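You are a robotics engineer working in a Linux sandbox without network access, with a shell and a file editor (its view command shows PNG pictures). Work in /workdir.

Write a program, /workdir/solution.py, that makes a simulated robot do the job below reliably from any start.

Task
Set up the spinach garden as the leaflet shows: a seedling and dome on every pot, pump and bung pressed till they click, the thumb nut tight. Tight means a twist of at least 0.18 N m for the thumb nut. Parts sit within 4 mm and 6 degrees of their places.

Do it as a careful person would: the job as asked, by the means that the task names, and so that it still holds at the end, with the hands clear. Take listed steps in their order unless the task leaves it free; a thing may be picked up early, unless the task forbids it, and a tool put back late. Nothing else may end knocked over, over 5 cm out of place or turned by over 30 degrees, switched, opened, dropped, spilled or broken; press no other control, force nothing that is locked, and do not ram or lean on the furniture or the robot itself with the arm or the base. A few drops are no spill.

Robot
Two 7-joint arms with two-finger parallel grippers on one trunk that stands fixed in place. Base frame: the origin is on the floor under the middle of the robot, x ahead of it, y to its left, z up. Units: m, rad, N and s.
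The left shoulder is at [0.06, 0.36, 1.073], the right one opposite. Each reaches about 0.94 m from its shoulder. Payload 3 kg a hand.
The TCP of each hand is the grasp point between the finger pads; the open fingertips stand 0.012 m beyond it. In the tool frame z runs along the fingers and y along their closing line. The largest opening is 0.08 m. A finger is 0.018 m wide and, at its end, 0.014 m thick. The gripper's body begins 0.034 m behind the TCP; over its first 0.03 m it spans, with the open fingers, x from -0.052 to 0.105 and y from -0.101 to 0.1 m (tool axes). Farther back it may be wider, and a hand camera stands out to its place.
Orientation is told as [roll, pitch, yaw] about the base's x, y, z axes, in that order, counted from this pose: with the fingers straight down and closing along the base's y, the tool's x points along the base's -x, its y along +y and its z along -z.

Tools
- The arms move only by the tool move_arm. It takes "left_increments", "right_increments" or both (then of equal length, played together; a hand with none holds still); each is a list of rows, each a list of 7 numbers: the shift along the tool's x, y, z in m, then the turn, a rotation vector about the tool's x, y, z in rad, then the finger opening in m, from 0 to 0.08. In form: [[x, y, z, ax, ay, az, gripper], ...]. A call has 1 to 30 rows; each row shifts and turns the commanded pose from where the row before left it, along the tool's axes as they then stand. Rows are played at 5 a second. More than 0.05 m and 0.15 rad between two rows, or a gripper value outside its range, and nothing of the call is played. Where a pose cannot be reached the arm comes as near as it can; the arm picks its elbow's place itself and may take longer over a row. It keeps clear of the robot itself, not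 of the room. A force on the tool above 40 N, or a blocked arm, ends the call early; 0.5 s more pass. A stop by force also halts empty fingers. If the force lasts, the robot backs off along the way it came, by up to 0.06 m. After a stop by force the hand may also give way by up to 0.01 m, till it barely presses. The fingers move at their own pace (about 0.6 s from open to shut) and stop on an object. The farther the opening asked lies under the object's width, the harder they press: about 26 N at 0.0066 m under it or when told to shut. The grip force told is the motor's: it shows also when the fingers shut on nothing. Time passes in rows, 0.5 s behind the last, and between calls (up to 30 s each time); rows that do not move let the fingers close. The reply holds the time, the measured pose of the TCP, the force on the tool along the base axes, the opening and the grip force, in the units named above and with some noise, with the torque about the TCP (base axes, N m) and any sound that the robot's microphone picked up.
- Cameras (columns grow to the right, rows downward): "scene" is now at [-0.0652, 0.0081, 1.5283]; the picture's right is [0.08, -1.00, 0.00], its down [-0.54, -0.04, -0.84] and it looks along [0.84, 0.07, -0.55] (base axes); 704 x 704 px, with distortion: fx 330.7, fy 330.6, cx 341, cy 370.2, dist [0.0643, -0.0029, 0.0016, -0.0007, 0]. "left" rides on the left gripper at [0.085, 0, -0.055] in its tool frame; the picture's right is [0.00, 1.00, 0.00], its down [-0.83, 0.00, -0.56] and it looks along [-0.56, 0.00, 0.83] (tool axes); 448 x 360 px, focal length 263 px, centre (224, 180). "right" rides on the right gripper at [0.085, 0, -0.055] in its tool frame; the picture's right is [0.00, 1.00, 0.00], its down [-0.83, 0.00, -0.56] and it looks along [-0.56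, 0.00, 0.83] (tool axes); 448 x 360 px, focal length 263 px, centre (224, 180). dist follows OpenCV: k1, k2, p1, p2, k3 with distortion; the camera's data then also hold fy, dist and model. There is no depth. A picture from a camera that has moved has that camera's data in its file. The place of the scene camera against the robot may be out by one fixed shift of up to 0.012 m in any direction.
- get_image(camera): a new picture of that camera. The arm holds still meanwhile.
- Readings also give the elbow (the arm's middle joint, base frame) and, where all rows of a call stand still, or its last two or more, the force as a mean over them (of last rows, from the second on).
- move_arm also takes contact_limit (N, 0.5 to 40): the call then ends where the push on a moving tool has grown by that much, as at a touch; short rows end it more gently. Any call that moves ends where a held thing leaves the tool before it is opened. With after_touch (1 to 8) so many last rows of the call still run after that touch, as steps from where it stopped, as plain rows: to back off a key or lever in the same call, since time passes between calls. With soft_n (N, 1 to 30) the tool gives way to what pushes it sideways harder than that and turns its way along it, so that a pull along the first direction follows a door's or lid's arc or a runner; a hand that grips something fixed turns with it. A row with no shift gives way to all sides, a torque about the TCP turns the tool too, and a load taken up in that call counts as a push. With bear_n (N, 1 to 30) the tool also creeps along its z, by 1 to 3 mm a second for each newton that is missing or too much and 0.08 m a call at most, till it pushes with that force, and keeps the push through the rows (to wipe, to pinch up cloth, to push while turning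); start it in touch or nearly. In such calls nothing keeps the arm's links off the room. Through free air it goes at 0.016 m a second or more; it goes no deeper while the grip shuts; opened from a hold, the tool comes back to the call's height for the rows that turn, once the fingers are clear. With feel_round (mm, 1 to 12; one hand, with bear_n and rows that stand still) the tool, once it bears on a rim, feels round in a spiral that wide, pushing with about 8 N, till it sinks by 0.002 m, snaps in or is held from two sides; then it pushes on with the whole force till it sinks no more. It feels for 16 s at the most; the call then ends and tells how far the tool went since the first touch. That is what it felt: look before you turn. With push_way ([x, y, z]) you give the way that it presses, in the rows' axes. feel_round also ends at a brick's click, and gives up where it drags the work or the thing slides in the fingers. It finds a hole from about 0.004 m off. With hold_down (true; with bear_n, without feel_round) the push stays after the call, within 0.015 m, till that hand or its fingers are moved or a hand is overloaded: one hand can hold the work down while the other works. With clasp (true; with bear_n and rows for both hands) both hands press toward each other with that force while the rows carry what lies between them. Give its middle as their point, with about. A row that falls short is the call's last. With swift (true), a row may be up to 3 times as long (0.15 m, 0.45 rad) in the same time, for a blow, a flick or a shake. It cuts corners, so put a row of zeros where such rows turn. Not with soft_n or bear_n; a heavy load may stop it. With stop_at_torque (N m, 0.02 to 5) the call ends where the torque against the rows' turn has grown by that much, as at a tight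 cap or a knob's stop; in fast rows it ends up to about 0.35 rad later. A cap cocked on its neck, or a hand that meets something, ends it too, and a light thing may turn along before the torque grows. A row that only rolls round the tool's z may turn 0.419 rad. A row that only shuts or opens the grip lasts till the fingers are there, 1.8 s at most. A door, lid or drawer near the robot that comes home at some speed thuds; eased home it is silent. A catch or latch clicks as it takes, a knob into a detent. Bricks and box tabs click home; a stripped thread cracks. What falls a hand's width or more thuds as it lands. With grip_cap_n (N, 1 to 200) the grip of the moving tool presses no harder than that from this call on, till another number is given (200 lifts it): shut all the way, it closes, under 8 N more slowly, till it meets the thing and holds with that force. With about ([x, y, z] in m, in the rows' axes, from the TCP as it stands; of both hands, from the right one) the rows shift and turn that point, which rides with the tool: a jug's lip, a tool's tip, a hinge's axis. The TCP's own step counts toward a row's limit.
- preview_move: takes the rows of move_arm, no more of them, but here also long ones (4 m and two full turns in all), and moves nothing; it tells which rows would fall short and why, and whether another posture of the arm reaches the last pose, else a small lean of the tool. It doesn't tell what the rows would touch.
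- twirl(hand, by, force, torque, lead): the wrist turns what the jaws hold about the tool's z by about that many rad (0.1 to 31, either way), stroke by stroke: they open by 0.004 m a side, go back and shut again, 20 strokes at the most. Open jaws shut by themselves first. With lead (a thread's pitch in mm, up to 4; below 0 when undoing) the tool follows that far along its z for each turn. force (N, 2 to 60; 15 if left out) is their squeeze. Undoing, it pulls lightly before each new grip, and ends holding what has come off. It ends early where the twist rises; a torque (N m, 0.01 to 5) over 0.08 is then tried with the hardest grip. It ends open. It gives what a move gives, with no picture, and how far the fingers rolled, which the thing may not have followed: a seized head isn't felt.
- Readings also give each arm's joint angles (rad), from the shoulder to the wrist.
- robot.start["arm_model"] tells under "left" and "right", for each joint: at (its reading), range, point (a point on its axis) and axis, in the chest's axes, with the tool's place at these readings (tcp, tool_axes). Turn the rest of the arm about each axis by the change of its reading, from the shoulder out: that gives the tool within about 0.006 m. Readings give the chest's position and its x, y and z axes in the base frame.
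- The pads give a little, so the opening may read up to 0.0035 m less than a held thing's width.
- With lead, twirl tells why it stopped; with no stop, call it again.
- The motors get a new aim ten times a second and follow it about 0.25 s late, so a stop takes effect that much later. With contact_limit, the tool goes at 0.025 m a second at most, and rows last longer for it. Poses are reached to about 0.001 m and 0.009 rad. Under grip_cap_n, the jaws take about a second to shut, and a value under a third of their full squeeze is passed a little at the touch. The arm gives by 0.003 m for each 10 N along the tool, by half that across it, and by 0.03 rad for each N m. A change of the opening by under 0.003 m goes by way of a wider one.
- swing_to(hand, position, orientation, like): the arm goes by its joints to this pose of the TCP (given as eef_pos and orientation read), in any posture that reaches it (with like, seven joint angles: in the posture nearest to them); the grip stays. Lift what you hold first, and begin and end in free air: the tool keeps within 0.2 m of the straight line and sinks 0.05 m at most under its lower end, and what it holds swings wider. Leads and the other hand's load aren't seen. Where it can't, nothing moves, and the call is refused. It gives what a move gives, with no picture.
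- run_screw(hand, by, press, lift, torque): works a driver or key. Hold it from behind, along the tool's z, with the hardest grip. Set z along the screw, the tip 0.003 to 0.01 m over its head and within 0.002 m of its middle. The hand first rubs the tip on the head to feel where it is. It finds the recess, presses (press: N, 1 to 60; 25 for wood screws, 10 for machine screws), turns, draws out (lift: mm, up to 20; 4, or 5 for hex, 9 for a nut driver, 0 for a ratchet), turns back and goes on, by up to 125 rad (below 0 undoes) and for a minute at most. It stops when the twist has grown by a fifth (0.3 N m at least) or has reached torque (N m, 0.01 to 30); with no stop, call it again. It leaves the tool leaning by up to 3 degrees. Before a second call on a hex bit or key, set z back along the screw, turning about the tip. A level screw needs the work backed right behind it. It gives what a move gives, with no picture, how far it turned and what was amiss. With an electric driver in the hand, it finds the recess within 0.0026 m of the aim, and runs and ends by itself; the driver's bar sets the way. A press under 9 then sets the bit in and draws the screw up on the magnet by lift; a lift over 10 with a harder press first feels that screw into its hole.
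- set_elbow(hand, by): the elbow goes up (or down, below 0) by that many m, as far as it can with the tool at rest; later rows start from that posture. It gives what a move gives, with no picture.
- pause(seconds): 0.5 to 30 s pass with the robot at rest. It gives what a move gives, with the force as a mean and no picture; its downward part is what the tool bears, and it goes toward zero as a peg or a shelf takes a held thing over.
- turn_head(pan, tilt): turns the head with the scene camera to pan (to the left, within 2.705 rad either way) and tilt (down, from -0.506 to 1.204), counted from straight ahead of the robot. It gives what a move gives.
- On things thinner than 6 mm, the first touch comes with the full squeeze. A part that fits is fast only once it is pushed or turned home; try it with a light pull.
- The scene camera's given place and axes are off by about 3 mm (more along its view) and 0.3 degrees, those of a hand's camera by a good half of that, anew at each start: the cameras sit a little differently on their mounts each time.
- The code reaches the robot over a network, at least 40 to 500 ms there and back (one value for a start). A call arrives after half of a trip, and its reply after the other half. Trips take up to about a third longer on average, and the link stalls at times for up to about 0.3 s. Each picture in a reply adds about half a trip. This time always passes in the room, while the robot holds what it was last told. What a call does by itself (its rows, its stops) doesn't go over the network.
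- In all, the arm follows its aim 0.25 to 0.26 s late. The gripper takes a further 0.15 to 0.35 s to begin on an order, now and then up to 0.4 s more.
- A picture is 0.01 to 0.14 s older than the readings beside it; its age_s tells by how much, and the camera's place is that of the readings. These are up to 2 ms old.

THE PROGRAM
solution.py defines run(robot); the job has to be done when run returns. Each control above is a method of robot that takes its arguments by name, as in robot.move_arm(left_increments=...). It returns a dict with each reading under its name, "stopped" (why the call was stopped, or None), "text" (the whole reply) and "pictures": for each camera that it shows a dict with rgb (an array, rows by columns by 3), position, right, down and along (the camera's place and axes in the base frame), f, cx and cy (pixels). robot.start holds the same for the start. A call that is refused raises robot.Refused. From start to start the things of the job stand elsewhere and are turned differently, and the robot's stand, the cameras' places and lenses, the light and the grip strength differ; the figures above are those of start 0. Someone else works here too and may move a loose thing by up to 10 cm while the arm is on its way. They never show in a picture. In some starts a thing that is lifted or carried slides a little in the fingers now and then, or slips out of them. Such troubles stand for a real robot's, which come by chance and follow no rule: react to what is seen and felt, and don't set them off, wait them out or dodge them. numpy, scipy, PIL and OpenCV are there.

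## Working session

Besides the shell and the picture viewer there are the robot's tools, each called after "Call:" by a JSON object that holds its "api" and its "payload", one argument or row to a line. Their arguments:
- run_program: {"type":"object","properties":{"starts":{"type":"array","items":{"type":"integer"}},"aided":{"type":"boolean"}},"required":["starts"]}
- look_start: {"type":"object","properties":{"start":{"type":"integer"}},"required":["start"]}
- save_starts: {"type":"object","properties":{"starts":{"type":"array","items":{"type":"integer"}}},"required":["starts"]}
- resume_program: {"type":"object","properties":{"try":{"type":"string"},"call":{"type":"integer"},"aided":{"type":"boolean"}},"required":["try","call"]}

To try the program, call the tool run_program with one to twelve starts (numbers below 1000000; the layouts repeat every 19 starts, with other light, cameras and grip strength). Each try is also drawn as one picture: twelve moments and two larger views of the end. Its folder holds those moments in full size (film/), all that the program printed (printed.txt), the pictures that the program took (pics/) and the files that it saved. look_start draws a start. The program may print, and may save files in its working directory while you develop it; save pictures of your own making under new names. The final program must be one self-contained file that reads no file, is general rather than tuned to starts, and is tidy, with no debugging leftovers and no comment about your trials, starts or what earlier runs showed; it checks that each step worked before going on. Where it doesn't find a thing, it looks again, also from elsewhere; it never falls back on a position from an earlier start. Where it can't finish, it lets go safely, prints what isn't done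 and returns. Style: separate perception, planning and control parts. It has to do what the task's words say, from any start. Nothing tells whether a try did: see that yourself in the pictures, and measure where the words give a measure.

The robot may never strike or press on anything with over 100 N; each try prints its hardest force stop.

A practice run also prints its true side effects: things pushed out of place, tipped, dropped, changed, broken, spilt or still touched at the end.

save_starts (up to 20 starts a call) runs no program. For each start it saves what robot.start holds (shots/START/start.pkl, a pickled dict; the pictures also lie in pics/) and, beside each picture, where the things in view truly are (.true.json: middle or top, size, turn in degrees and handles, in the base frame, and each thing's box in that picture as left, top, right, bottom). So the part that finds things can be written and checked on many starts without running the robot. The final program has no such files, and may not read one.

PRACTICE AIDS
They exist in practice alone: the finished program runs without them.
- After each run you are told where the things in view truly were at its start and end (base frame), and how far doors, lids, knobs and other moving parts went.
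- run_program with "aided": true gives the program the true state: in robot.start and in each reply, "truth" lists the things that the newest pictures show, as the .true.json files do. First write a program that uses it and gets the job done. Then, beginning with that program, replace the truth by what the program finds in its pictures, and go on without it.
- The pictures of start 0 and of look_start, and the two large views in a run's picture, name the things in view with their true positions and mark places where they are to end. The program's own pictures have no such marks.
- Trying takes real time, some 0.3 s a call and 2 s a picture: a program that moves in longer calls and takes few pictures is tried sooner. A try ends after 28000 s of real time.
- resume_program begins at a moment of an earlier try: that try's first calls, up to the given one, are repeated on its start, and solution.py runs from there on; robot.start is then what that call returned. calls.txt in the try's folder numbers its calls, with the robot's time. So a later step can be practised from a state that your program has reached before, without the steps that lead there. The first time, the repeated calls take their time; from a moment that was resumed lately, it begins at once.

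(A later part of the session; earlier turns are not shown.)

```bash
cd /workdir && ls -la . src dev runs && cat src/a_geometry.py src/b_shapes.py
```

```text
.:
total 64
drwxr-xr-x  9 agent agent 4096 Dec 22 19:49 .
drwxr-xr-x 22 root  root  4096 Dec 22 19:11 ..
-rw-r--r--  1 agent agent  284 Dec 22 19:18 crop.py
drwxr-xr-x  2 agent agent 4096 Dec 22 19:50 dev
-rw-r--r--  1 agent agent  810 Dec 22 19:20 geo.py
-rw-r--r--  1 agent agent 1273 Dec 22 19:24 kin.py
-rw-r--r--  1 agent agent 2723 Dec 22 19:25 lib0.py
-rw-r--r--  1 agent agent  640 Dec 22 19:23 mont.py
drwxr-xr-x  2 agent agent 4096 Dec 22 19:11 pics
drwxr-xr-x  5 agent agent 4096 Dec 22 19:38 runs
drwxr-xr-x 21 agent agent 4096 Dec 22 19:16 shots
-rw-r--r--  1 agent agent 4077 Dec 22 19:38 solution.py
drwxr-xr-x  2 agent agent 4096 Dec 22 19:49 src
drwxr-xr-x  3 agent agent 4096 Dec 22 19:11 start0
drwxr-xr-x  2 agent agent 4096 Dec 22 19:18 tmp

dev:
total 56
drwxr-xr-x 2 agent agent 4096 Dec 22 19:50 .
drwxr-xr-x 9 agent agent 4096 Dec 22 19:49 ..
-rw-r--r-- 1 agent agent 7475 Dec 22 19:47 eng.py
-rw-r--r-- 1 agent agent  959 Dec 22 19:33 f1.py
-rw-r--r-- 1 agent agent 1541 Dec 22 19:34 f2.py
-rw-r--r-- 1 agent agent 1011 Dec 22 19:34 f3.py
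-rw-r--r-- 1 agent agent 1940 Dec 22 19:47 f4.py
-rw-r--r-- 1 agent agent 1873 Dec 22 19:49 f5.py
-rw-r--r-- 1 agent agent 1359 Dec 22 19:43 f6.py
-rw-r--r-- 1 agent agent 1469 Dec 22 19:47 left.pkl
-rw-r--r-- 1 agent agent 1021 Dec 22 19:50 load.py
-rw-r--r-- 1 agent agent 1601 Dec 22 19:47 right.pkl
-rw-r--r-- 1 agent agent  482 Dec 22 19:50 t1.py

runs:
total 20
drwxr-xr-x 5 agent agent 4096 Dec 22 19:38 .
drwxr-xr-x 9 agent agent 4096 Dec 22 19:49 ..
drwxr-xr-x 4 agent agent 4096 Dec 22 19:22 002_start0
drwxr-xr-x 4 agent agent 4096 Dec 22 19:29 003_start0
drwxr-xr-x 4 agent agent 4096 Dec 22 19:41 004_start0

src:
total 40
drwxr-xr-x 2 agent agent  4096 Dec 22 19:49 .
drwxr-xr-x 9 agent agent  4096 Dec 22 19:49 ..
-rw-r--r-- 1 agent agent  2589 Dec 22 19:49 a_geometry.py
-rw-r--r-- 1 agent agent  8709 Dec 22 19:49 b_shapes.py
-rw-r--r-- 1 agent agent 13048 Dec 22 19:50 c_perception.py
"""Sets up the spinach garden in the order of its leaflet.

The file has five parts: geometry, the shapes of the kit, perception (fitting
those shapes to the hand cameras' pictures), planning (grips, reach and ways)
and control (arm motions, and the job that strings them together).
Units are m, rad and N; sizes of shapes are written in mm.
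"""
import cv2
import numpy as np
from scipy.spatial.transform import Rotation

MM = 0.001
QUARTER = np.pi / 2


class Trouble(Exception):
    """A step did not work out."""


# =============================================================================
# Geometry
# =============================================================================

def rotation(x=0.0, y=0.0, z=0.0):
    """Matrix of a rotation vector."""
    return Rotation.from_rotvec([x, y, z]).as_matrix()


def rotation_vector(matrix):
    return Rotation.from_matrix(matrix).as_rotvec()


def wrap(angle, period=2 * np.pi):
    return (angle + period / 2) % period - period / 2


class Pose:
    """A place p and axes R; `@` chains poses or maps points."""

    def __init__(self, p=(0, 0, 0), R=None):
        self.p = np.array(p, float)
        self.R = np.eye(3) if R is None else R

    def __matmul__(self, other):
        if isinstance(other, Pose):
            return Pose(self.R @ other.p + self.p, self.R @ other.R)
        return np.asarray(other, float) @ self.R.T + self.p

    def inverse(self):
        return Pose(-self.R.T @ self.p, self.R.T)

    def moved(self, x=0.0, y=0.0, z=0.0):
        return Pose(self.p + [x, y, z], self.R)

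    def at_height(self, z):
        return Pose([self.p[0], self.p[1], z], self.R)

    def nudged(self, step, frame):
        """Shifted by step[:3] and turned by step[3:] in the frame's axes, about its origin."""
        turn = rotation(*(frame.R @ step[3:]))
        return Pose(frame.p + turn @ (self.p - frame.p) + frame.R @ step[:3], turn @ self.R)

    @property
    def yaw(self):
        return float(np.arctan2(self.R[1, 0] - self.R[0, 1], self.R[0, 0] + self.R[1, 1]))

    @property
    def tilt(self):
        return float(np.arccos(np.clip(self.R[2, 2], -1, 1)))


def upright(x=0.0, y=0.0, z=0.0, yaw=0.0):
    return Pose([x, y, z], rotation(z=yaw))


def apart(a, b):
    """Level distance between two poses."""
    return float(np.hypot(*(a.p - b.p)[:2]))


FINGERS_DOWN = np.diag([-1.0, 1.0, -1.0])


def tool_pose(p, yaw=0.0, lean=0.0):
    """Tool at p with the fingers down, then leaning ahead and turned about the vertical."""
    return Pose(p, rotation(z=yaw) @ rotation(y=-lean) @ FINGERS_DOWN)


# =============================================================================
# Shapes of the kit
# Each has its origin in the middle of its underside, x to its back, z up.
# =============================================================================

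def line_samples(a, b, spacing=2 * MM, most=30):
    """Points along a straight edge, and its direction at each."""
    a, b = np.asarray(a, float), np.asarray(b, float)
    length = np.linalg.norm(b - a)
    count = int(np.clip(length / spacing, 3, most))
    share = (np.arange(count) + 0.8) / (count + 0.6)
    return a + share[:, None] * (b - a), np.tile((b - a) / length, (count, 1))


class Block:
    """A box, or a box-shaped hole. `edges` names the crisp ones: top, bottom, sides."""

    def __init__(self, x, y, depth, width, low, high, edges="", hole=False):
        self.middle = np.array([x, y, (low + high) / 2]) * MM
        self.half = np.array([depth, width, high - low]) * MM / 2
        self.edges, self.hole = edges, hole

    def contains(self, points, margin):
        return (np.abs(points - self.middle) < self.half - margin).all(-1)

    def samples(self, eye):
        ring = [(1, 1), (1, -1), (-1, -1), (-1, 1), (1, 1)]
        ends = []
        for a, b in zip(ring, ring[1:]):
            ends += [((*a, 1), (*b, 1))] * ("t" in self.edges)
            ends += [((*a, -1), (*b, -1))] * ("b" in self.edges)
            ends += [((*a, -1), (*a, 1))] * ("s" in self.edges)
        return [line_samples(self.middle + self.half * a, self.middle + self.half * b) for a, b in ends]


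class Round:
    """An upright cylinder or cone, or such a hole."""

    def __init__(self, x, y, r_low, r_high, low, high, edges="", hole=False):
        self.axis = np.array([x, y]) * MM
        self.radii = np.array([r_low, r_high]) * MM
        self.heights = np.array([low, high]) * MM
        self.edges, self.hole = edges, hole

    def radius(self, z):
        (r0, r1), (z0, z1) = self.radii, self.heights
        return r0 + (z - z0) * (r1 - r0) / (z1 - z0)

    def contains(self, points, margin):
        z = points[..., 2]
        off = np.hypot(points[..., 0] - self.axis[0], points[..., 1] - self.axis[1])
        return (z > self.heights[0] + margin) & (z < self.heights[1] - margin) & (off < self.radius(z) - margin)

    def samples(self, eye):
        found = []
        for name, r, z in zip("bt", self.radii, self.heights):
            if name in self.edges:
                a = np.linspace(0, 2 * np.pi, int(np.clip(np.pi * r / MM, 16, 48)), endpoint=False)
                points = np.c_[self.axis + r * np.c_[np.cos(a), np.sin(a)], np.full(len(a), z)]
                found.append((points, np.c_[-np.sin(a), np.cos(a), 0 * a]))
        if "s" in self.edges:
            dx, dy = eye[:2] - self.axis
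            spread = np.arccos(np.clip(self.radius(eye[2]) / max(np.hypot(dx, dy), MM), -1, 1))
            for a in np.arctan2(dy, dx) + np.array([spread, -spread]):
                out = np.array([np.cos(a), np.sin(a)])
                found.append(line_samples(*[(*(self.axis + r * out), z) for r, z in zip(self.radii, self.heights)]))
        return found


class Shape:
    """Solids and holes, laid on each other in order."""

    SIGHT_STEPS = np.r_[np.arange(0.8, 12, 0.8), np.arange(12, 130, 2.5)] * MM

    def __init__(self, name, pieces, colour=None, spots=(), is_round=False):
        self.name, self.pieces, self.is_round = name, pieces, is_round
        self.colour, self.spots = colour, np.array(spots, float).reshape(-1, 3) * MM

    def hides(self, points, eye):
        """Which points this shape covers from the eye (all in the shape's frame)."""
        sight = eye - points
        sight /= np.linalg.norm(sight, axis=1, keepdims=True)
        probes = points[:, None] + sight[:, None] * self.SIGHT_STEPS[:, None]
        solid = np.zeros(probes.shape[:2], bool)
        for piece in self.pieces:
            if piece.hole:
                solid &= ~piece.contains(probes, -0.2 * MM)
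            else:
                solid |= piece.contains(probes, 0.2 * MM)
        return solid.any(1)

    def outline(self, eye):
        """Edge points seen from the eye, and the edges' directions there."""
        found = [edge for piece in self.pieces for edge in piece.samples(eye)]
        points, directions = (np.vstack(column) for column in zip(*found))
        seen = ~self.hides(points, eye)
        return points[seen], directions[seen]


def ring(radius, z, count=8):
    return [(radius * np.cos(a), radius * np.sin(a), z) for a in np.linspace(0, 2 * np.pi, count, endpoint=False)]


POT_HOLES = [(20, y) for y in (84, 28, -28, -84)]
STICK_HOLE, BUNG_HOLE, DECK_HANDLE = (-38, 75), (-38, -75), (-38, 0)
CRADLE, SOCKET, LAMP_HOLE = (-36, 0), (87, 0), (68, 0)
RIM_HEIGHT = 76

TANK_PIECES = [
    Block(0, 0, 144, 242, 0, RIM_HEIGHT, "ts"), Block(0, 0, 136.2, 234.2, 68, RIM_HEIGHT, "t", hole=True),
    Block(0, 0, 127, 225, 8, 68, hole=True),
    Block(*SOCKET, 30.2, 30.2, 0, RIM_HEIGHT, "t"), Block(*SOCKET, 18.7, 18.7, 20, RIM_HEIGHT, "t", hole=True)]
TANK = Shape("tank", TANK_PIECES + [
    Block(*CRADLE, 37.4, 47.3, 8, 16, "t"), Block(*CRADLE, 31.7, 41.7, 8, 16, hole=True)],
    "pale", [(x, y, RIM_HEIGHT) for x in (-70, 70) for y in (-90, -30, 30, 90)])


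def deck_pieces(z, edges):
    holes = [(*hole, 17) for hole in POT_HOLES] + [(*STICK_HOLE, 5.5), (*BUNG_HOLE, 12.6)]
    return ([Block(0, 0, 134, 232.2, z, z + 8, edges)]
            + [Round(x, y, r, r, z, z + 8, "t", hole=True) for x, y, r in holes]
            + [Block(*DECK_HANDLE, 11.4, 43, z + 8, z + 27.7)])


DECK_SPOTS = [(x, y) for x in (-8, 52) for y in (-100, -56, 0, 56, 100)]
DECK = Shape("deck", deck_pieces(0, "t"), "green", [(*spot, 8) for spot in DECK_SPOTS])
GARDEN = Shape("tank with its deck", TANK_PIECES + deck_pieces(68, ""), "green",
               [(*spot, RIM_HEIGHT) for spot in DECK_SPOTS])
LAMP = Shape("lamp", [
    Block(0, 0, 65.2, 200.3, 2, 16, "t"), Block(58.2, 0, 51.2, 32.1, 0, 18, "ts"),
    Block(*LAMP_HOLE, 12.6, 12.6, 0, 18, "t", hole=True)],
    "pale", [(x, y, 16) for x in (-15, 15) for y in (-70, -25, 25, 70)])
PUMP = Shape("pump", [Block(0, 0, 29.2, 39.2, 0, 29.6, "ts"), Round(0, 0, 4.9, 4.9, 29.6, 43.5, "ts")],
             "black", [(x, y, 29.6) for x in (-10, 10) for y in (-14, 14)])
BUNG = Shape("bung", [Round(0, 0, 12, 12, 0, 7.8), Round(0, 0, 16.7, 16.7, 7.8, 19.1, "tbs")],
             "blue", ring(9, 19), is_round=True)
STICK = Shape("level stick", [Round(0, 0, 4.7, 4.7, 0, 25), Round(0, 0, 4.7, 4.7, 25, 50.5, "s"),
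                              Round(0, 0, 9.2, 9.2, 50.5, 63, "tbs")], "red", ring(4, 63), is_round=True)
POT = Shape("pot", [Round(0, 0, 14.4, 15.9, 0, 32.2, "s"), Round(0, 0, 23.4, 23.4, 32.2, 35.1, "tb"),
                    Round(0, 0, 17.2, 17.2, 35.1, 45, "ts"), Round(0, 0, 13.3, 13.3, 3, 45, "t", hole=True)],
            "black", ring(15, 45), is_round=True)
SEEDLING = Shape("seedling", [Round(0, 0, 10.9, 11.2, 0, 16), Round(0, 0, 11.2, 12, 16, 51, "ts")],
                 "brown", ring(0, 42, 1) + ring(5, 40, 4), is_round=True)
DOME = Shape("dome", [Round(0, 0, 22.1, 22.1, 0, 44, "bs"), Round(0, 0, 22.1, 16, 44, 50.2, "ts")],
             "pale", ring(9, 50), is_round=True)
POST = Shape("post", [Block(0, 0, 17.5, 17.5, 0, 35), Block(0, 0, 17.5, 17.5, 35, 175.4, "ts"),
                      Block(0, 0, 11.7, 11.7, 175.4, 191.7, "ts"), Round(0, 0, 3, 3, 191.7, 204.5, "s")])
NUT = Shape("thumb nut", [Round(0, 0, 7, 7, 0, 3.5), Round(0, 0, 14.4, 14.4, 3.5, 16, "tbs"),
                          Round(0, 0, 2.8, 2.8, 0, 16, "t", hole=True)], "black", ring(8, 16), is_round=True)

# The kit's tray: where it holds its parts, from the middle of the row of pots.
TRAY_COLUMNS = (-102, -34, 34, 102)
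TRAY_PLACES = {
    POT: [(0, y) for y in TRAY_COLUMNS], SEEDLING: [(67, y) for y in TRAY_COLUMNS],
    DOME: [(135.2, y) for y in TRAY_COLUMNS], PUMP: [(203.2, -102)], NUT: [(203.2, -34)],
    BUNG: [(203.2, 34)], STICK: [(203.2, 102)], POST: [(270.4, 0)]}
TRAY = Shape("tray", [piece for y in TRAY_COLUMNS for piece in (
    Round(0, y, 23.4, 23.4, 32.2, 35.1, "t"), Round(0, y, 17.2, 17.2, 35.1, 45),
    Round(67, y, 15.4, 15.4, 0, 16, "ts"), Round(67, y, 11.2, 12, 16, 51, "s"),
    Round(135.2, y, 22.1, 22.1, 0, 44, "bs"))] + [
    Block(203.2, -102, 29.2, 39.2, 0, 29.6, "t"), Round(203.2, -34, 14.4, 14.4, 3.5, 16, "t"),
    Round(203.2, 34, 16.7, 16.7, 7.8, 19.1, "t"), Round(203.2, 102, 9.2, 9.2, 50.5, 63, "tbs"),
    Block(270.4, 0, 26.7, 26.7, 0, 34.3, "ts")], "black", [(0, y, 40) for y in TRAY_COLUMNS])

# Heights over the table at which the kit is laid out.
TRAY_LEVEL, DECK_LEVEL, LAMP_LEVEL = 8 * MM, 16 * MM, 8 * MM
```

```bash
cd /workdir && cat src/c_perception.py && cat dev/load.py && cat lib0.py
```

```text
# =============================================================================
# Perception
# =============================================================================

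# The hand camera in the tool frame: its axes are the picture's right, down and along.
CAMERA = Pose([0.085, 0, -0.0558], np.array([[0, -0.8269, -0.5624], [1, 0, 0], [0, -0.5624, 0.8269]]))
# Dark outline of one finger pad in the tool frame, with the fingers wide open.
PAD_OUTLINE = MM * np.array([
    (9, 38.66, 9.05), (9, 49.62, 9.03), (9, 49.21, -5.46), (-9, 48.27, -5.77), (-9, 40.39, -5.58), (-9, 40.22, 0.97)])
WIDE_OPEN = 0.08

# How loosely a fit may move a pose: shifts along, and turns about, x, y and z.
ON_LEVEL = np.array([0.02, 0.02, 1e-6, 1e-6, 1e-6, 0.1])
ANY_HEIGHT = np.array([0.02, 0.02, 0.01, 1e-6, 1e-6, 0.1])
ANY_WAY = np.array([0.01, 0.01, 0.01, 0.1, 0.1, 0.1])

COLOURS = {
    "black": lambda r, g, b, level: max(r, g, b) < 0.62 * level,
    "pale": lambda r, g, b, level: r + g + b > 1.7 * level and b > 0.45 * max(r, g),
    "green": lambda r, g, b, level: g > 0.95 * r and g > 1.6 * b,
    "blue": lambda r, g, b, level: b > 1.25 * r,
    "red": lambda r, g, b, level: r > 1.9 * g,
    "brown": lambda r, g, b, level: r > 1.08 * g and g < 0.8 * level,
}


class View:
    """One picture of a hand camera, with the camera's place in the base frame."""

    BINS = 8

    def __init__(self, picture, opening, mount):
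        left, _, right = np.linalg.svd(np.array([picture[axis] for axis in ("right", "down", "along")]).T)
        told = Pose(picture["position"], left @ right)
        self.tool = told @ CAMERA.inverse()
        self.camera = told @ mount
        self.focal = float(picture["f"])
        self.centre = np.array([picture["cx"], picture["cy"]]) - 0.5
        self.rgb = np.asarray(picture["rgb"])
        self.image = cv2.GaussianBlur(self.rgb.astype(np.float32), (0, 0), 0.7)
        self.size = np.array(self.image.shape[1::-1])
        self.level = float(np.median(self.image[..., 1]))
        self.clear = self.mask_fingers(opening)
        self.responses = None

    def project(self, points):
        local = (points - self.camera.p) @ self.camera.R
        return local[..., :2] / np.maximum(local[..., 2:], 0.005) * self.focal + self.centre

    def mask_fingers(self, opening):
        clear = np.zeros(self.image.shape[:2], np.uint8)
        clear[3:-3, 3:-3] = 1
        pad = [(y, z) for y in (-2, 15.5) for z in (-7, 10.5)]
        shank = [(6, -5), (15.5, -5), (18, -35), (32, -35)]
        for side in (-1, 1):
            for section in (pad, shank):
                corners = [(x * MM, side * (opening / 2 + y * MM), z * MM) for x in (-10, 10) for y, z in section]
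                pixels = np.round(self.project(self.tool @ corners)).astype(np.int32)
                cv2.fillConvexPoly(clear, cv2.convexHull(pixels), 0)
        return clear

    def shows(self, pixels):
        column, row = np.moveaxis(np.clip(np.round(pixels), 0, self.size - 1).astype(int), -1, 0)
        return self.clear[row, column] > 0

    def edge_pixels(self, points, directions):
        """Pixels of edge points, and the edges' normals in the picture."""
        pixels = self.project(points)
        along = self.project(points + 0.1 * MM * directions) - pixels
        along /= np.linalg.norm(along, axis=1, keepdims=True) + 1e-12
        return pixels, np.c_[-along[:, 1], along[:, 0]]

    def nearest_edges(self, pixels, normals, reach):
        """For each pixel: how far along its normal an edge lies, and how plain it is (0 to 1)."""
        steps = np.arange(-reach - 1, reach + 1.01, 0.5)
        along = np.c_[-normals[:, 1], normals[:, 0]]
        profile = 0
        for side in (-1, 0, 1):
            grid = (pixels[:, None] + normals[:, None] * steps[:, None] + side * along[:, None]).astype(np.float32)
            profile = profile + cv2.remap(self.image, grid[..., 0], grid[..., 1], cv2.INTER_LINEAR,
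                                          borderMode=cv2.BORDER_REPLICATE) / 3
        slope = np.linalg.norm(profile[:, 2:] - profile[:, :-2], axis=2)
        steps, inner = steps[1:-1], slope[:, 1:-1]
        peaks = (inner >= slope[:, 2:]) & (inner >= slope[:, :-2])
        merit = np.where(peaks, np.sqrt(inner) * np.exp(-(steps[1:-1] / reach) ** 2), 0)
        rows, best = np.arange(len(pixels)), merit.argmax(1) + 1
        before, peak, after = (slope[rows, best + shift] for shift in (-1, 0, 1))
        offsets = steps[best] + np.clip(0.25 * (before - after) / np.minimum(before - 2 * peak + after, -1e-6), -1, 1)
        contrast = peak / (profile[rows, best + 1].mean(1) + 25)
        return offsets, np.where(merit.max(1) > 0, np.clip((contrast - 0.02) / 0.05, 0, 1), 0)

    def edge_responses(self):
        """For each of some normal directions: how plain an edge runs near each pixel."""
        if self.responses is None:
            gx, gy = (cv2.Sobel(self.image, cv2.CV_32F, *order, scale=1 / 8) for order in ((1, 0), (0, 1)))
            scale = self.image.mean(2) + 25
            angles = np.arange(self.BINS) * np.pi / self.BINS
            slopes = [np.linalg.norm(np.cos(a) * gx + np.sin(a) * gy, axis=2) / scale for a in angles]
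            self.responses = []
            for index, slope in enumerate(slopes):
                plain = np.clip((slope - 2 * slopes[index - self.BINS // 2] - 0.01) / 0.06, 0, 1)
                spread = cv2.GaussianBlur(cv2.dilate(plain, np.ones((3, 3))), (0, 0), 1.2)
                self.responses.append(np.where(self.clear, spread, 0.25))
            self.responses = np.array(self.responses, np.float32)
        return self.responses

    def has_colour(self, shape, pose):
        """Whether the shape's colour shows where the pose puts it."""
        if shape.colour is None:
            return True
        pixels = self.project(pose @ shape.spots)
        pixels = np.round(pixels[self.shows(pixels)]).astype(int)
        if len(pixels) == 0:
            return False
        return bool(COLOURS[shape.colour](*np.median(self.image[pixels[:, 1], pixels[:, 0]], axis=0), self.level))


class Sighting:
    """A fitted pose, the share of its outline that the picture bears out, and the share that is in view."""

    def __init__(self, pose, match, in_view):
        self.pose, self.match, self.in_view = pose, match, in_view


def robust_step(slopes, offsets, weights, leeway, drift, reach):
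    """Least-squares step that brings model edges onto picture edges, held back by the leeway."""
    step = np.zeros(len(leeway))
    for _ in range(5):
        trust = weights / (1 + ((offsets - slopes @ step) / (0.3 * reach)) ** 2)
        normal = slopes.T @ (slopes * trust[:, None]) + np.diag(leeway ** -2.0)
        step = np.linalg.solve(normal, slopes.T @ (trust * offsets) - drift / leeway ** 2)
    return step


def visible_outline(view, shape, pose, covers=()):
    """Edge points and directions of a shape in the base frame, and the share of them in view."""
    points, directions = shape.outline(pose.inverse() @ view.camera.p)
    points, directions = pose @ points, directions @ pose.R.T
    seen = view.shows(view.project(points))
    for other, place in covers:
        if seen.any():
            back = place.inverse()
            seen[seen] = ~other.hides(back @ points[seen], back @ view.camera.p)
    return points[seen], directions[seen], float(seen.mean()) if len(seen) else 0.0


def fit(view, shape, pose, leeway=ON_LEVEL, frame=None, covers=(), reaches=(5, 3, 2, 1.5)):
    """Refines a pose on the picture's edges; `covers` are shapes that may stand in front."""
    frame = frame or Pose(pose.p)
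    start, drift = pose, np.zeros(6)
    for reach in reaches:
        points, directions, in_view = visible_outline(view, shape, pose, covers)
        if len(points) < 12:
            return Sighting(pose, 0.0, in_view)
        pixels, normals = view.edge_pixels(points, directions)
        offsets, weights = view.nearest_edges(pixels, normals, reach)
        motions = [np.tile(axis, (len(points), 1)) for axis in frame.R.T]
        motions += [np.cross(axis, points - frame.p - frame.R @ drift[:3]) for axis in frame.R.T]
        slopes = np.array([((view.project(points + 1e-6 * m) - pixels) * normals).sum(1) / 1e-6 for m in motions]).T
        if shape.is_round:
            slopes[:, 3:] -= np.outer(slopes[:, 3:] @ (frame.R.T @ pose.R[:, 2]), frame.R.T @ pose.R[:, 2])
        step = robust_step(slopes, offsets, weights, leeway, drift, reach)
        drift = drift + step
        pose = start.nudged(drift, frame)
    match = float(np.mean(np.minimum(2 * weights, 1) * (np.abs(offsets - slopes @ step) < 0.9)))
    return Sighting(pose, match, in_view)


def outline_scores(view, shape, pose, shifts, covers=()):
    """How well the picture's edges agree with the shape at each of some shifts of its pose."""
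    points, directions = shape.outline(pose.inverse() @ view.camera.p)
    points, directions = pose @ points, directions @ pose.R.T
    for other, place in covers:
        back = place.inverse()
        seen = ~other.hides(back @ points, back @ view.camera.p)
        points, directions = points[seen], directions[seen]
    if len(points) == 0:
        return np.zeros(len(shifts))
    stride = max(1, len(points) // 120)
    points, directions = points[::stride], directions[::stride]
    normals = view.edge_pixels(points, directions)[1]
    bins = np.round(np.arctan2(normals[:, 1], normals[:, 0]) * View.BINS / np.pi).astype(int) % View.BINS
    pixels = np.clip(np.round(view.project(points + shifts[:, None])), 0, view.size - 1).astype(int)
    return view.edge_responses()[bins, pixels[..., 1], pixels[..., 0]].mean(1)


def search(view, shape, guess, radius, turn=0.0, covers=(), leeway=ON_LEVEL, keep=4):
    """Sightings of an upright shape within a radius and a turn of a guess, the best first."""
    distance = np.linalg.norm(guess.p - view.camera.p)
    pitch = 2.5 * distance / view.focal
    extent = np.abs(shape.outline(guess.inverse() @ view.camera.p)[0][:, :2]).max()
    yaws = np.linspace(-turn, turn, 2 * int(turn * extent / pitch / 1.5) + 1) if turn else [0.0]
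    tiles = int(np.ceil(radius / max(0.03, extent)))
    half = radius / tiles
    offsets = np.linspace(-half, half, 2 * int(np.ceil(half / pitch)) + 1)
    shifts = np.array([(x, y, 0) for x in offsets for y in offsets])
    middles = (2 * np.arange(tiles) + 1 - tiles) * half
    hits = []
    for x, y, yaw in ((x, y, yaw) for x in middles for y in middles for yaw in yaws):
        pose = upright(guess.p[0] + x, guess.p[1] + y, guess.p[2], guess.yaw + (yaw if len(yaws) > 1 else 0))
        scores = outline_scores(view, shape, pose, shifts, covers)
        hits += [(scores[i], pose.moved(*shifts[i])) for i in np.argsort(-scores)[:12]]
    tried, found = [], []
    for _, pose in sorted(hits, key=lambda hit: -hit[0]):
        if len(tried) == keep:
            break
        if all(apart(pose, other) > 2.5 * pitch for other in tried) and view.has_colour(shape, pose):
            tried.append(pose)
            found.append(fit(view, shape, pose, leeway, covers=covers))
    return sorted(found, key=lambda sighting: -sighting.match * min(1.0, 0.4 + sighting.in_view))


def mount_from_fingers(picture, opening):
    """How a hand camera sits on its mount, from where its wide open finger pads show; None if unclear."""
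    edges = [line_samples(*(np.array(ends) + [0, (opening - WIDE_OPEN) / 2, 0]) * [1, side, 1], spacing=0.6 * MM, most=14)
             for side in (-1, 1) for ends in zip(PAD_OUTLINE, PAD_OUTLINE[1:])]
    view = View(picture, opening, Pose())
    told = view.camera
    points = view.tool @ np.vstack([edge[0][2:-2] for edge in edges])
    directions = np.vstack([edge[1][2:-2] for edge in edges]) @ view.tool.R.T
    normals = view.edge_pixels(points, directions)[1]

    def pixels_at(drift):
        view.camera = told @ Pose(drift[:3], rotation(*drift[3:]))
        return view.project(points)

    def darkness(drift):
        pixels = pixels_at(drift)
        inward = normals * np.sign((points - view.tool.p) @ view.tool.R[:, 1])[:, None]
        sides = [np.clip(pixels + 2 * way * inward, 0, view.size - 1).astype(int) for way in (-1, 1)]
        outer, inner = (view.image[side[:, 1], side[:, 0]].sum(1) + 30 for side in sides)
        return np.minimum(np.log(outer / inner), 0.6).mean()

    span = np.arange(-5, 5.1, 1.0) * MM
    drift = max((np.array([x, y, z, 0, 0, 0]) for x in span for y in span for z in span), key=darkness)
    leeway = np.array([0.003, 0.003, 0.003, 0.0005, 0.0005, 0.002])
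    for reach in (3, 2, 1.5):
        pixels = pixels_at(drift)
        offsets, weights = view.nearest_edges(pixels, normals, reach)
        slopes = np.array([((pixels_at(drift + 1e-6 * e) - pixels) * normals).sum(1) / 1e-6 for e in np.eye(6)]).T
        step = robust_step(slopes, offsets, weights, leeway, drift, reach)
        drift = drift + step
    if np.mean((weights > 0.5) & (np.abs(offsets - slopes @ step) < 0.7)) < 0.7:
        return None
    return drift


import glob,json,pickle,time,os
for _f in sorted(glob.glob('/workdir/src/*.py')): exec(compile(open(_f).read(),_f,'exec'))
np.set_printoptions(suppress=True,linewidth=200)
def pic(path):
    d=json.load(open(path+'.json')); d['rgb']=cv2.imread(path+'.png')[:,:,::-1].copy(); return d
def mp(d): return Pose(d[:3],rotation(*d[3:]))
def draw(view,items,scale=1.5,gain=1.2):
    rgb=(255*(view.rgb/255.)**(1/gain)).astype(np.uint8)
    im=cv2.resize(rgb[:,:,::-1],None,fx=scale,fy=scale,interpolation=cv2.INTER_CUBIC)
    for sh,pose in items:
        P,_,_=visible_outline(view,sh,pose)
        for p in (view.project(P)+.5)*scale-.5: cv2.circle(im,tuple(int(a*16) for a in p),12,(255,0,255),-1,cv2.LINE_AA,4)
    return np.ascontiguousarray(im[::-1,::-1])
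def grid(L,cols,out):
    L=list(L)
    while len(L)%cols: L.append(L[0]*0)
    cv2.imwrite(out,np.vstack([np.hstack(L[i:i+cols]) for i in range(0,len(L),cols)]))
def fmt(p): return f"{np.round(p.p*1000,1)} yaw {np.degrees(p.yaw):.1f} tilt {np.degrees(p.tilt):.1f}"
import numpy as np, cv2, json, pickle
from scipy.spatial.transform import Rotation as Rot
R0=np.diag([-1.,1,-1])
def rpy(r=0,p=0,y=0): return Rot.from_euler('xyz',[r,p,y]).as_matrix()@R0
class Arm:
    def __init__(s,robot,hand):
        s.r=robot; s.h=hand; s.last=robot.start
        s.p=np.array(robot.start[hand+'_eef_pos']); s.R=rpy(*robot.start[hand+'_orientation']); s.g=robot.start[hand+'_gripper_width']; s.g=min(s.g,.08)
    def sync(s):
        s.p=np.array(s.last[s.h+'_eef_pos']); s.R=rpy(*s.last[s.h+'_orientation'])
    def rows(s,p,R,g,step=.045,turn=.14,p0=None,R0_=None):
        p0=s.p if p0 is None else p0; Ra=s.R if R0_ is None else R0_
        d=np.asarray(p)-p0; rv=Rot.from_matrix(Ra.T@R).as_rotvec()
        n=max(1,int(np.ceil(max(np.linalg.norm(d)/step,np.linalg.norm(rv)/turn))))
        out=[]
        for i in range(n):
            Ri=Ra@Rot.from_rotvec(rv*i/n).as_matrix()
            out.append([*map(float,Ri.T@d/n),*map(float,rv/n),float(g)])
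        return out
    def go(s,p=None,R=None,g=None,step=.045,still=0,show=False,**kw):
        p=s.p if p is None else np.array(p,float); R=s.R if R is None else R; g=s.g if g is None else g
        s.sync()
        rows=s.rows(p,R,g,step)+[[0,0,0,0,0,0,float(g)]]*still
        for i in range(0,len(rows),30):
            s.last=s.r.move_arm(**{s.h+'_increments':rows[i:i+30]},**kw)
            if s.last['stopped']: break
        s.p=p; s.R=R; s.g=g
        if s.last['stopped']: s.sync()
        L=s.last;h=s.h
        print(h[0],L['time'],'to',np.round(p,4),'err',np.round((np.array(L[h+'_eef_pos'])-p)*1000,1),np.round(Rot.from_matrix(rpy(*L[h+'_orientation'])@R.T).as_rotvec(),3),'F',L[h+'_wrist_force'],'M',L[h+'_moment'],'w',L[h+'_gripper_width'],L[h+'_gripper_force'],L['stopped'] or '',[l for l in L['text'].split('\n') if 'sound' in l.lower() or 'heard' in l.lower()] or '')
        if show: print(L['text'])
        return s.last
    def look(s,target,dist,elev,az=0.,name=None):
        """elev: angle of view from straight down toward heading az"""
        R=rpy(0,-(elev-np.arctan2(.561,.828)),az)
        al=R@np.array([-.561,0,.828]); c=np.array(target)-dist*al
        s.go(c-R@np.array([.085,0,-.055]),R)
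        return s.snap(name)
    def snap(s,name=None):
        r=s.r.get_image(camera=s.h)
        pic=r['pictures'][s.h]
        if name: save(pic,name,r)
        return pic
def save(pic,name,r=None):
    cv2.imwrite(name+'.png',pic['rgb'][:,:,::-1])
    d={k:(v.tolist() if hasattr(v,'tolist') else v) for k,v in pic.items() if k!='rgb'}
    if r is not None:
        d['reply']={k:v for k,v in r.items() if k not in('pictures','text','arm_model')}
    json.dump(d,open(name+'.json','w'),default=lambda o:o.tolist())
```

View /workdir/start0/pics/000_scene.png

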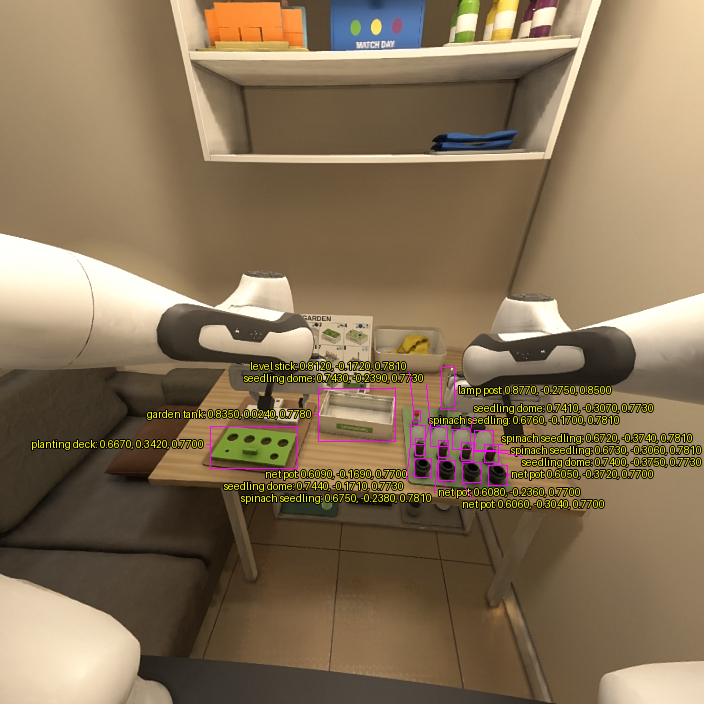

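```bash
cd /workdir && ls runs/003_start0 runs/004_start0 tmp shots/0 shots/0/pics; cat kin.py geo.py mont.py crop.py; cat dev/t1.py; cat shots/0/pics/*scene*.true.json | head -c 2500
```

```text
runs/003_start0:
L00.json
L00.png
L01.json
L01.png
L02.json
L02.png
L03.json
L03.png
L04.json
L04.png
L05.json
L05.png
L06.json
L06.png
L07.json
L07.png
L08.json
L08.png
L09.json
L09.png
L10.json
L10.png
L11.json
L11.png
L12.json
L12.png
L13.json
L13.png
R00.json
R00.png
R01.json
R01.png
R02.json
R02.png
R03.json
R03.png
R04.json
R04.png
R05.json
R05.png
R06.json
R06.png
R07.json
R07.png
R08.json
R08.png
R09.json
R09.png
R10.json
R10.png
R11.json
R11.png
R12.json
R12.png
R13.json
R13.png
calls.txt
film
film.png
pics
printed.txt
scene1.json
scene1.png
solution.py

runs/004_start0:
L00.json
L00.png
L01.json
L01.png
L02.json
L02.png
L03.json
L03.png
L04.json
L04.png
L05.json
L05.png
calls.txt
film
film.png
g0.json
g0.png
g1.json
g1.png
g2.json
g2.png
pics
printed.txt
solution.py

shots/0:
pics
start.pkl

shots/0/pics:
000_left.json
000_left.png
000_left.true.json
000_right.json
000_right.png
000_right.true.json
000_scene.json
000_scene.png
000_scene.true.json

tmp:
a.png
b.png
import numpy as np, pickle
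from scipy.spatial.transform import Rotation as Rot
from scipy.optimize import least_squares
d=pickle.load(open('/workdir/shots/0/start.pkl','rb')); AM=d['arm_model']; C=np.array([0,0,1.073])
def fk(h,q):
    m=AM[h]; R=np.eye(3); t=np.zeros(3); pts=[]
    for i in range(7):
        p=np.array(m['point'][i]); pts.append(R@p+t+C)
        Ri=Rot.from_rotvec(np.array(m['axis'][i])*(q[i]-m['at'][i])).as_matrix()
        t=t+R@(p-Ri@p); R=R@Ri
    return R@np.array(m['tcp'])+t+C, R@np.array(m['tool_axes']).T, pts
def ik(h,p,R,q0=None):
    m=AM[h]; q0=np.array(m['at']) if q0 is None else q0; rg=np.array(m['range'])
    def f(q):
        a,B,_=fk(h,q); return np.r_[a-p,.2*Rot.from_matrix(B@R.T).as_rotvec(),1e-4*(q-q0)]
    r=least_squares(f,q0,bounds=(rg[:,0],rg[:,1])); return r.x,np.linalg.norm(r.fun[:6])
if __name__=='__main__':
    from lib0 import rpy
    for h,p in [('right',(.835,.024,.78)),('right',(.92,.02,.98)),('right',(.74,0.02,.98)),('right',(.74,0.02,1.02)),('right',(.70,0.02,1.02)),('left',(.74,0.02,1.02)),('right',(.68,.1,.83)),('right',(.6,.1,.83)),('right',(.82,-.16,.81)),('right',(.89,-.27,.9))]:
        for pit in (0,-.3,-.6):
            q,e=ik(h,np.array(p),rpy(0,pit,0)); print(h,p,pit,round(e,4),np.round(q,2))
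import numpy as np, cv2, json, pickle
def cam_from_json(p):
    d=json.load(open(p)); 
    for k in ('position','right','down','along'): d[k]=np.array(d[k])
    return d
def ray(c,u,v):
    K=np.array([[c['f'],0,c['cx']],[0,c.get('fy',c['f']),c['cy']],[0,0,1.]])
    D=np.array(c.get('dist',[0,0,0,0,0]),float)
    x,y=cv2.undistortPoints(np.array([[[u,v]]],float),K,D)[0,0]
    return x*c['right']+y*c['down']+c['along']
def onz(c,u,v,z):
    r=ray(c,u,v); return c['position']+r*(z-c['position'][2])/r[2]
def proj(c,P):
    P=np.atleast_2d(P)-c['position']
    Q=np.stack([P@c['right'],P@c['down'],P@c['along']],1)
    K=np.array([[c['f'],0,c['cx']],[0,c.get('fy',c['f']),c['cy']],[0,0,1.]])
    D=np.array(c.get('dist',[0,0,0,0,0]),float)
    return cv2.projectPoints(Q,np.zeros(3),np.zeros(3),K,D)[0][:,0]
import sys
from PIL import Image, ImageDraw
# mont.py out scale cols [rot] files...
out=sys.argv[1]; s=float(sys.argv[2]); cols=int(sys.argv[3]); fs=sys.argv[4:]
rot=False
if fs[0]=='rot': rot=True; fs=fs[1:]
ims=[]
for f in fs:
    im=Image.open(f).convert('RGB')
    if rot: im=im.rotate(180)
    im=im.resize((int(im.width*s),int(im.height*s)),Image.BICUBIC)
    ImageDraw.Draw(im).text((3,3),f.split('/')[-1],fill=(255,255,0))
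    ims.append(im)
w=max(i.width for i in ims);h=max(i.height for i in ims)
W=Image.new('RGB',(w*cols,h*((len(ims)+cols-1)//cols)))
for i,im in enumerate(ims): W.paste(im,((i%cols)*w,(i//cols)*h))
W.save(out)
import sys
from PIL import Image
p=sys.argv[1]; im=Image.open(p).convert('RGB')
if len(sys.argv)>4:
    b=list(map(int,sys.argv[3:7])); im=im.crop(b); s=float(sys.argv[7])
else: s=float(sys.argv[3])
im=im.resize((int(im.width*s),int(im.height*s)),Image.BICUBIC); im.save(sys.argv[2])
from load import *
for h in 'LR':
    for i in range(0,14,3):
        t=time.time(); d=mount_from_fingers(pic(f'../runs/003_start0/{h}{i:02d}'),.08); print(h,i,None if d is None else np.round(d*1000,2),round(time.time()-t,2))
for i in range(19):
    d=pickle.load(open(f'../shots/{i}/start.pkl','rb')); out=[]
    for h in('left','right'):
        m=mount_from_fingers(d['pictures'][h],d[h+'_gripper_width']); out.append(None if m is None else np.round(m*1000,2))
    print(i,*out)
{"time_s": 0.0, "things": [{"name": "garden tank", "centre": [0.835, 0.024, 0.778], "size": [0.242, 0.174, 0.076], "yaw": -96.0, "tilt": 0, "foot_top_z": [0.74, 0.816], "box": [318, 388, 395, 441]}, {"name": "planting deck", "centre": [0.667, 0.342, 0.77], "size": [0.232, 0.134, 0.028], "yaw": -95.0, "tilt": 0, "foot_top_z": [0.756, 0.784], "box": [210, 426, 297, 468]}, {"name": "net pot", "centre": [0.609, -0.169, 0.77], "size": [0.047, 0.047, 0.045], "yaw": -91.0, "tilt": 0, "foot_top_z": [0.748, 0.793], "box": [414, 458, 431, 477]}, {"name": "spinach seedling", "centre": [0.676, -0.17, 0.781], "size": [0.024, 0.024, 0.066], "yaw": -91.0, "tilt": 0, "foot_top_z": [0.748, 0.814], "box": [415, 438, 425, 455]}, {"name": "seedling dome", "centre": [0.744, -0.171, 0.773], "size": [0.044, 0.044, 0.05], "yaw": -91.0, "tilt":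 0, "foot_top_z": [0.748, 0.798], "box": [410, 425, 425, 444]}, {"name": "net pot", "centre": [0.608, -0.236, 0.77], "size": [0.047, 0.047, 0.045], "yaw": -91.0, "tilt": 0, "foot_top_z": [0.748, 0.793], "box": [438, 460, 455, 480]}, {"name": "spinach seedling", "centre": [0.675, -0.238, 0.781], "size": [0.024, 0.024, 0.066], "yaw": -91.0, "tilt": 0, "foot_top_z": [0.748, 0.814], "box": [438, 440, 448, 457]}, {"name": "seedling dome", "centre": [0.743, -0.239, 0.773], "size": [0.044, 0.044, 0.05], "yaw": -91.0, "tilt": 0, "foot_top_z": [0.748, 0.798], "box": [430, 427, 447, 446]}, {"name": "net pot", "centre": [0.606, -0.304, 0.77], "size": [0.047, 0.047, 0.045], "yaw": -91.0, "tilt": 0, "foot_top_z": [0.748, 0.793], "box": [462, 462, 481, 482]}, {"name": "spinach seedling", "centre": [0.673, -0.306, 0.781], "size": [0.024, 0.024, 0.066], "yaw": -91.0, "tilt": 0, "foot_top_z": [0.748, 0.814], "box": [461, 442, 473, 460]}, {"name": "seedling dome", "centre": [0.741, -0.307, 0.773], "size": [0.044, 0.044, 0.05], "yaw": -91.0, "tilt": 0, "foot_top_z": [0.748, 0.798], "box": [452, 429, 470, 449]}, {"name": "net pot", "centre": [0.605, -0.372, 0.77], "size": [0.047, 0.047, 0.045], "yaw": -91.0, "tilt": 0, "foot_top_z": [0.748, 0.793], "box": [488, 465, 507, 485]}, {"name": "spinach seedling", "centre": [0.672, -0.374, 0.781], "size": [0.024, 0.024, 0.066], "yaw": -91.0, "tilt": 0, "foot_top_z": [0.748, 0.814], "box": [484, 444, 498, 462]}, {"name": "seedling dome", "centre": [0.74, -0.375, 0.773], "size": [0.044, 0.044, 0.05], "yaw": -91.0, "tilt": 0, "foot_top_z": [0.748, 0.798], "box": [474, 430, 493, 451]}, {"name": "level stick", "centre": [0.
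```

```bash
cd /workdir && python3 mont.py tmp/a.png 1 4 rot runs/003_start0/R0[0-9].png runs/003_start0/R1[0-1].png && python3 mont.py tmp/b.png 1 4 rot runs/003_start0/L0[0-9].png runs/003_start0/L1[0-1].png
```

```text
(no output)
```

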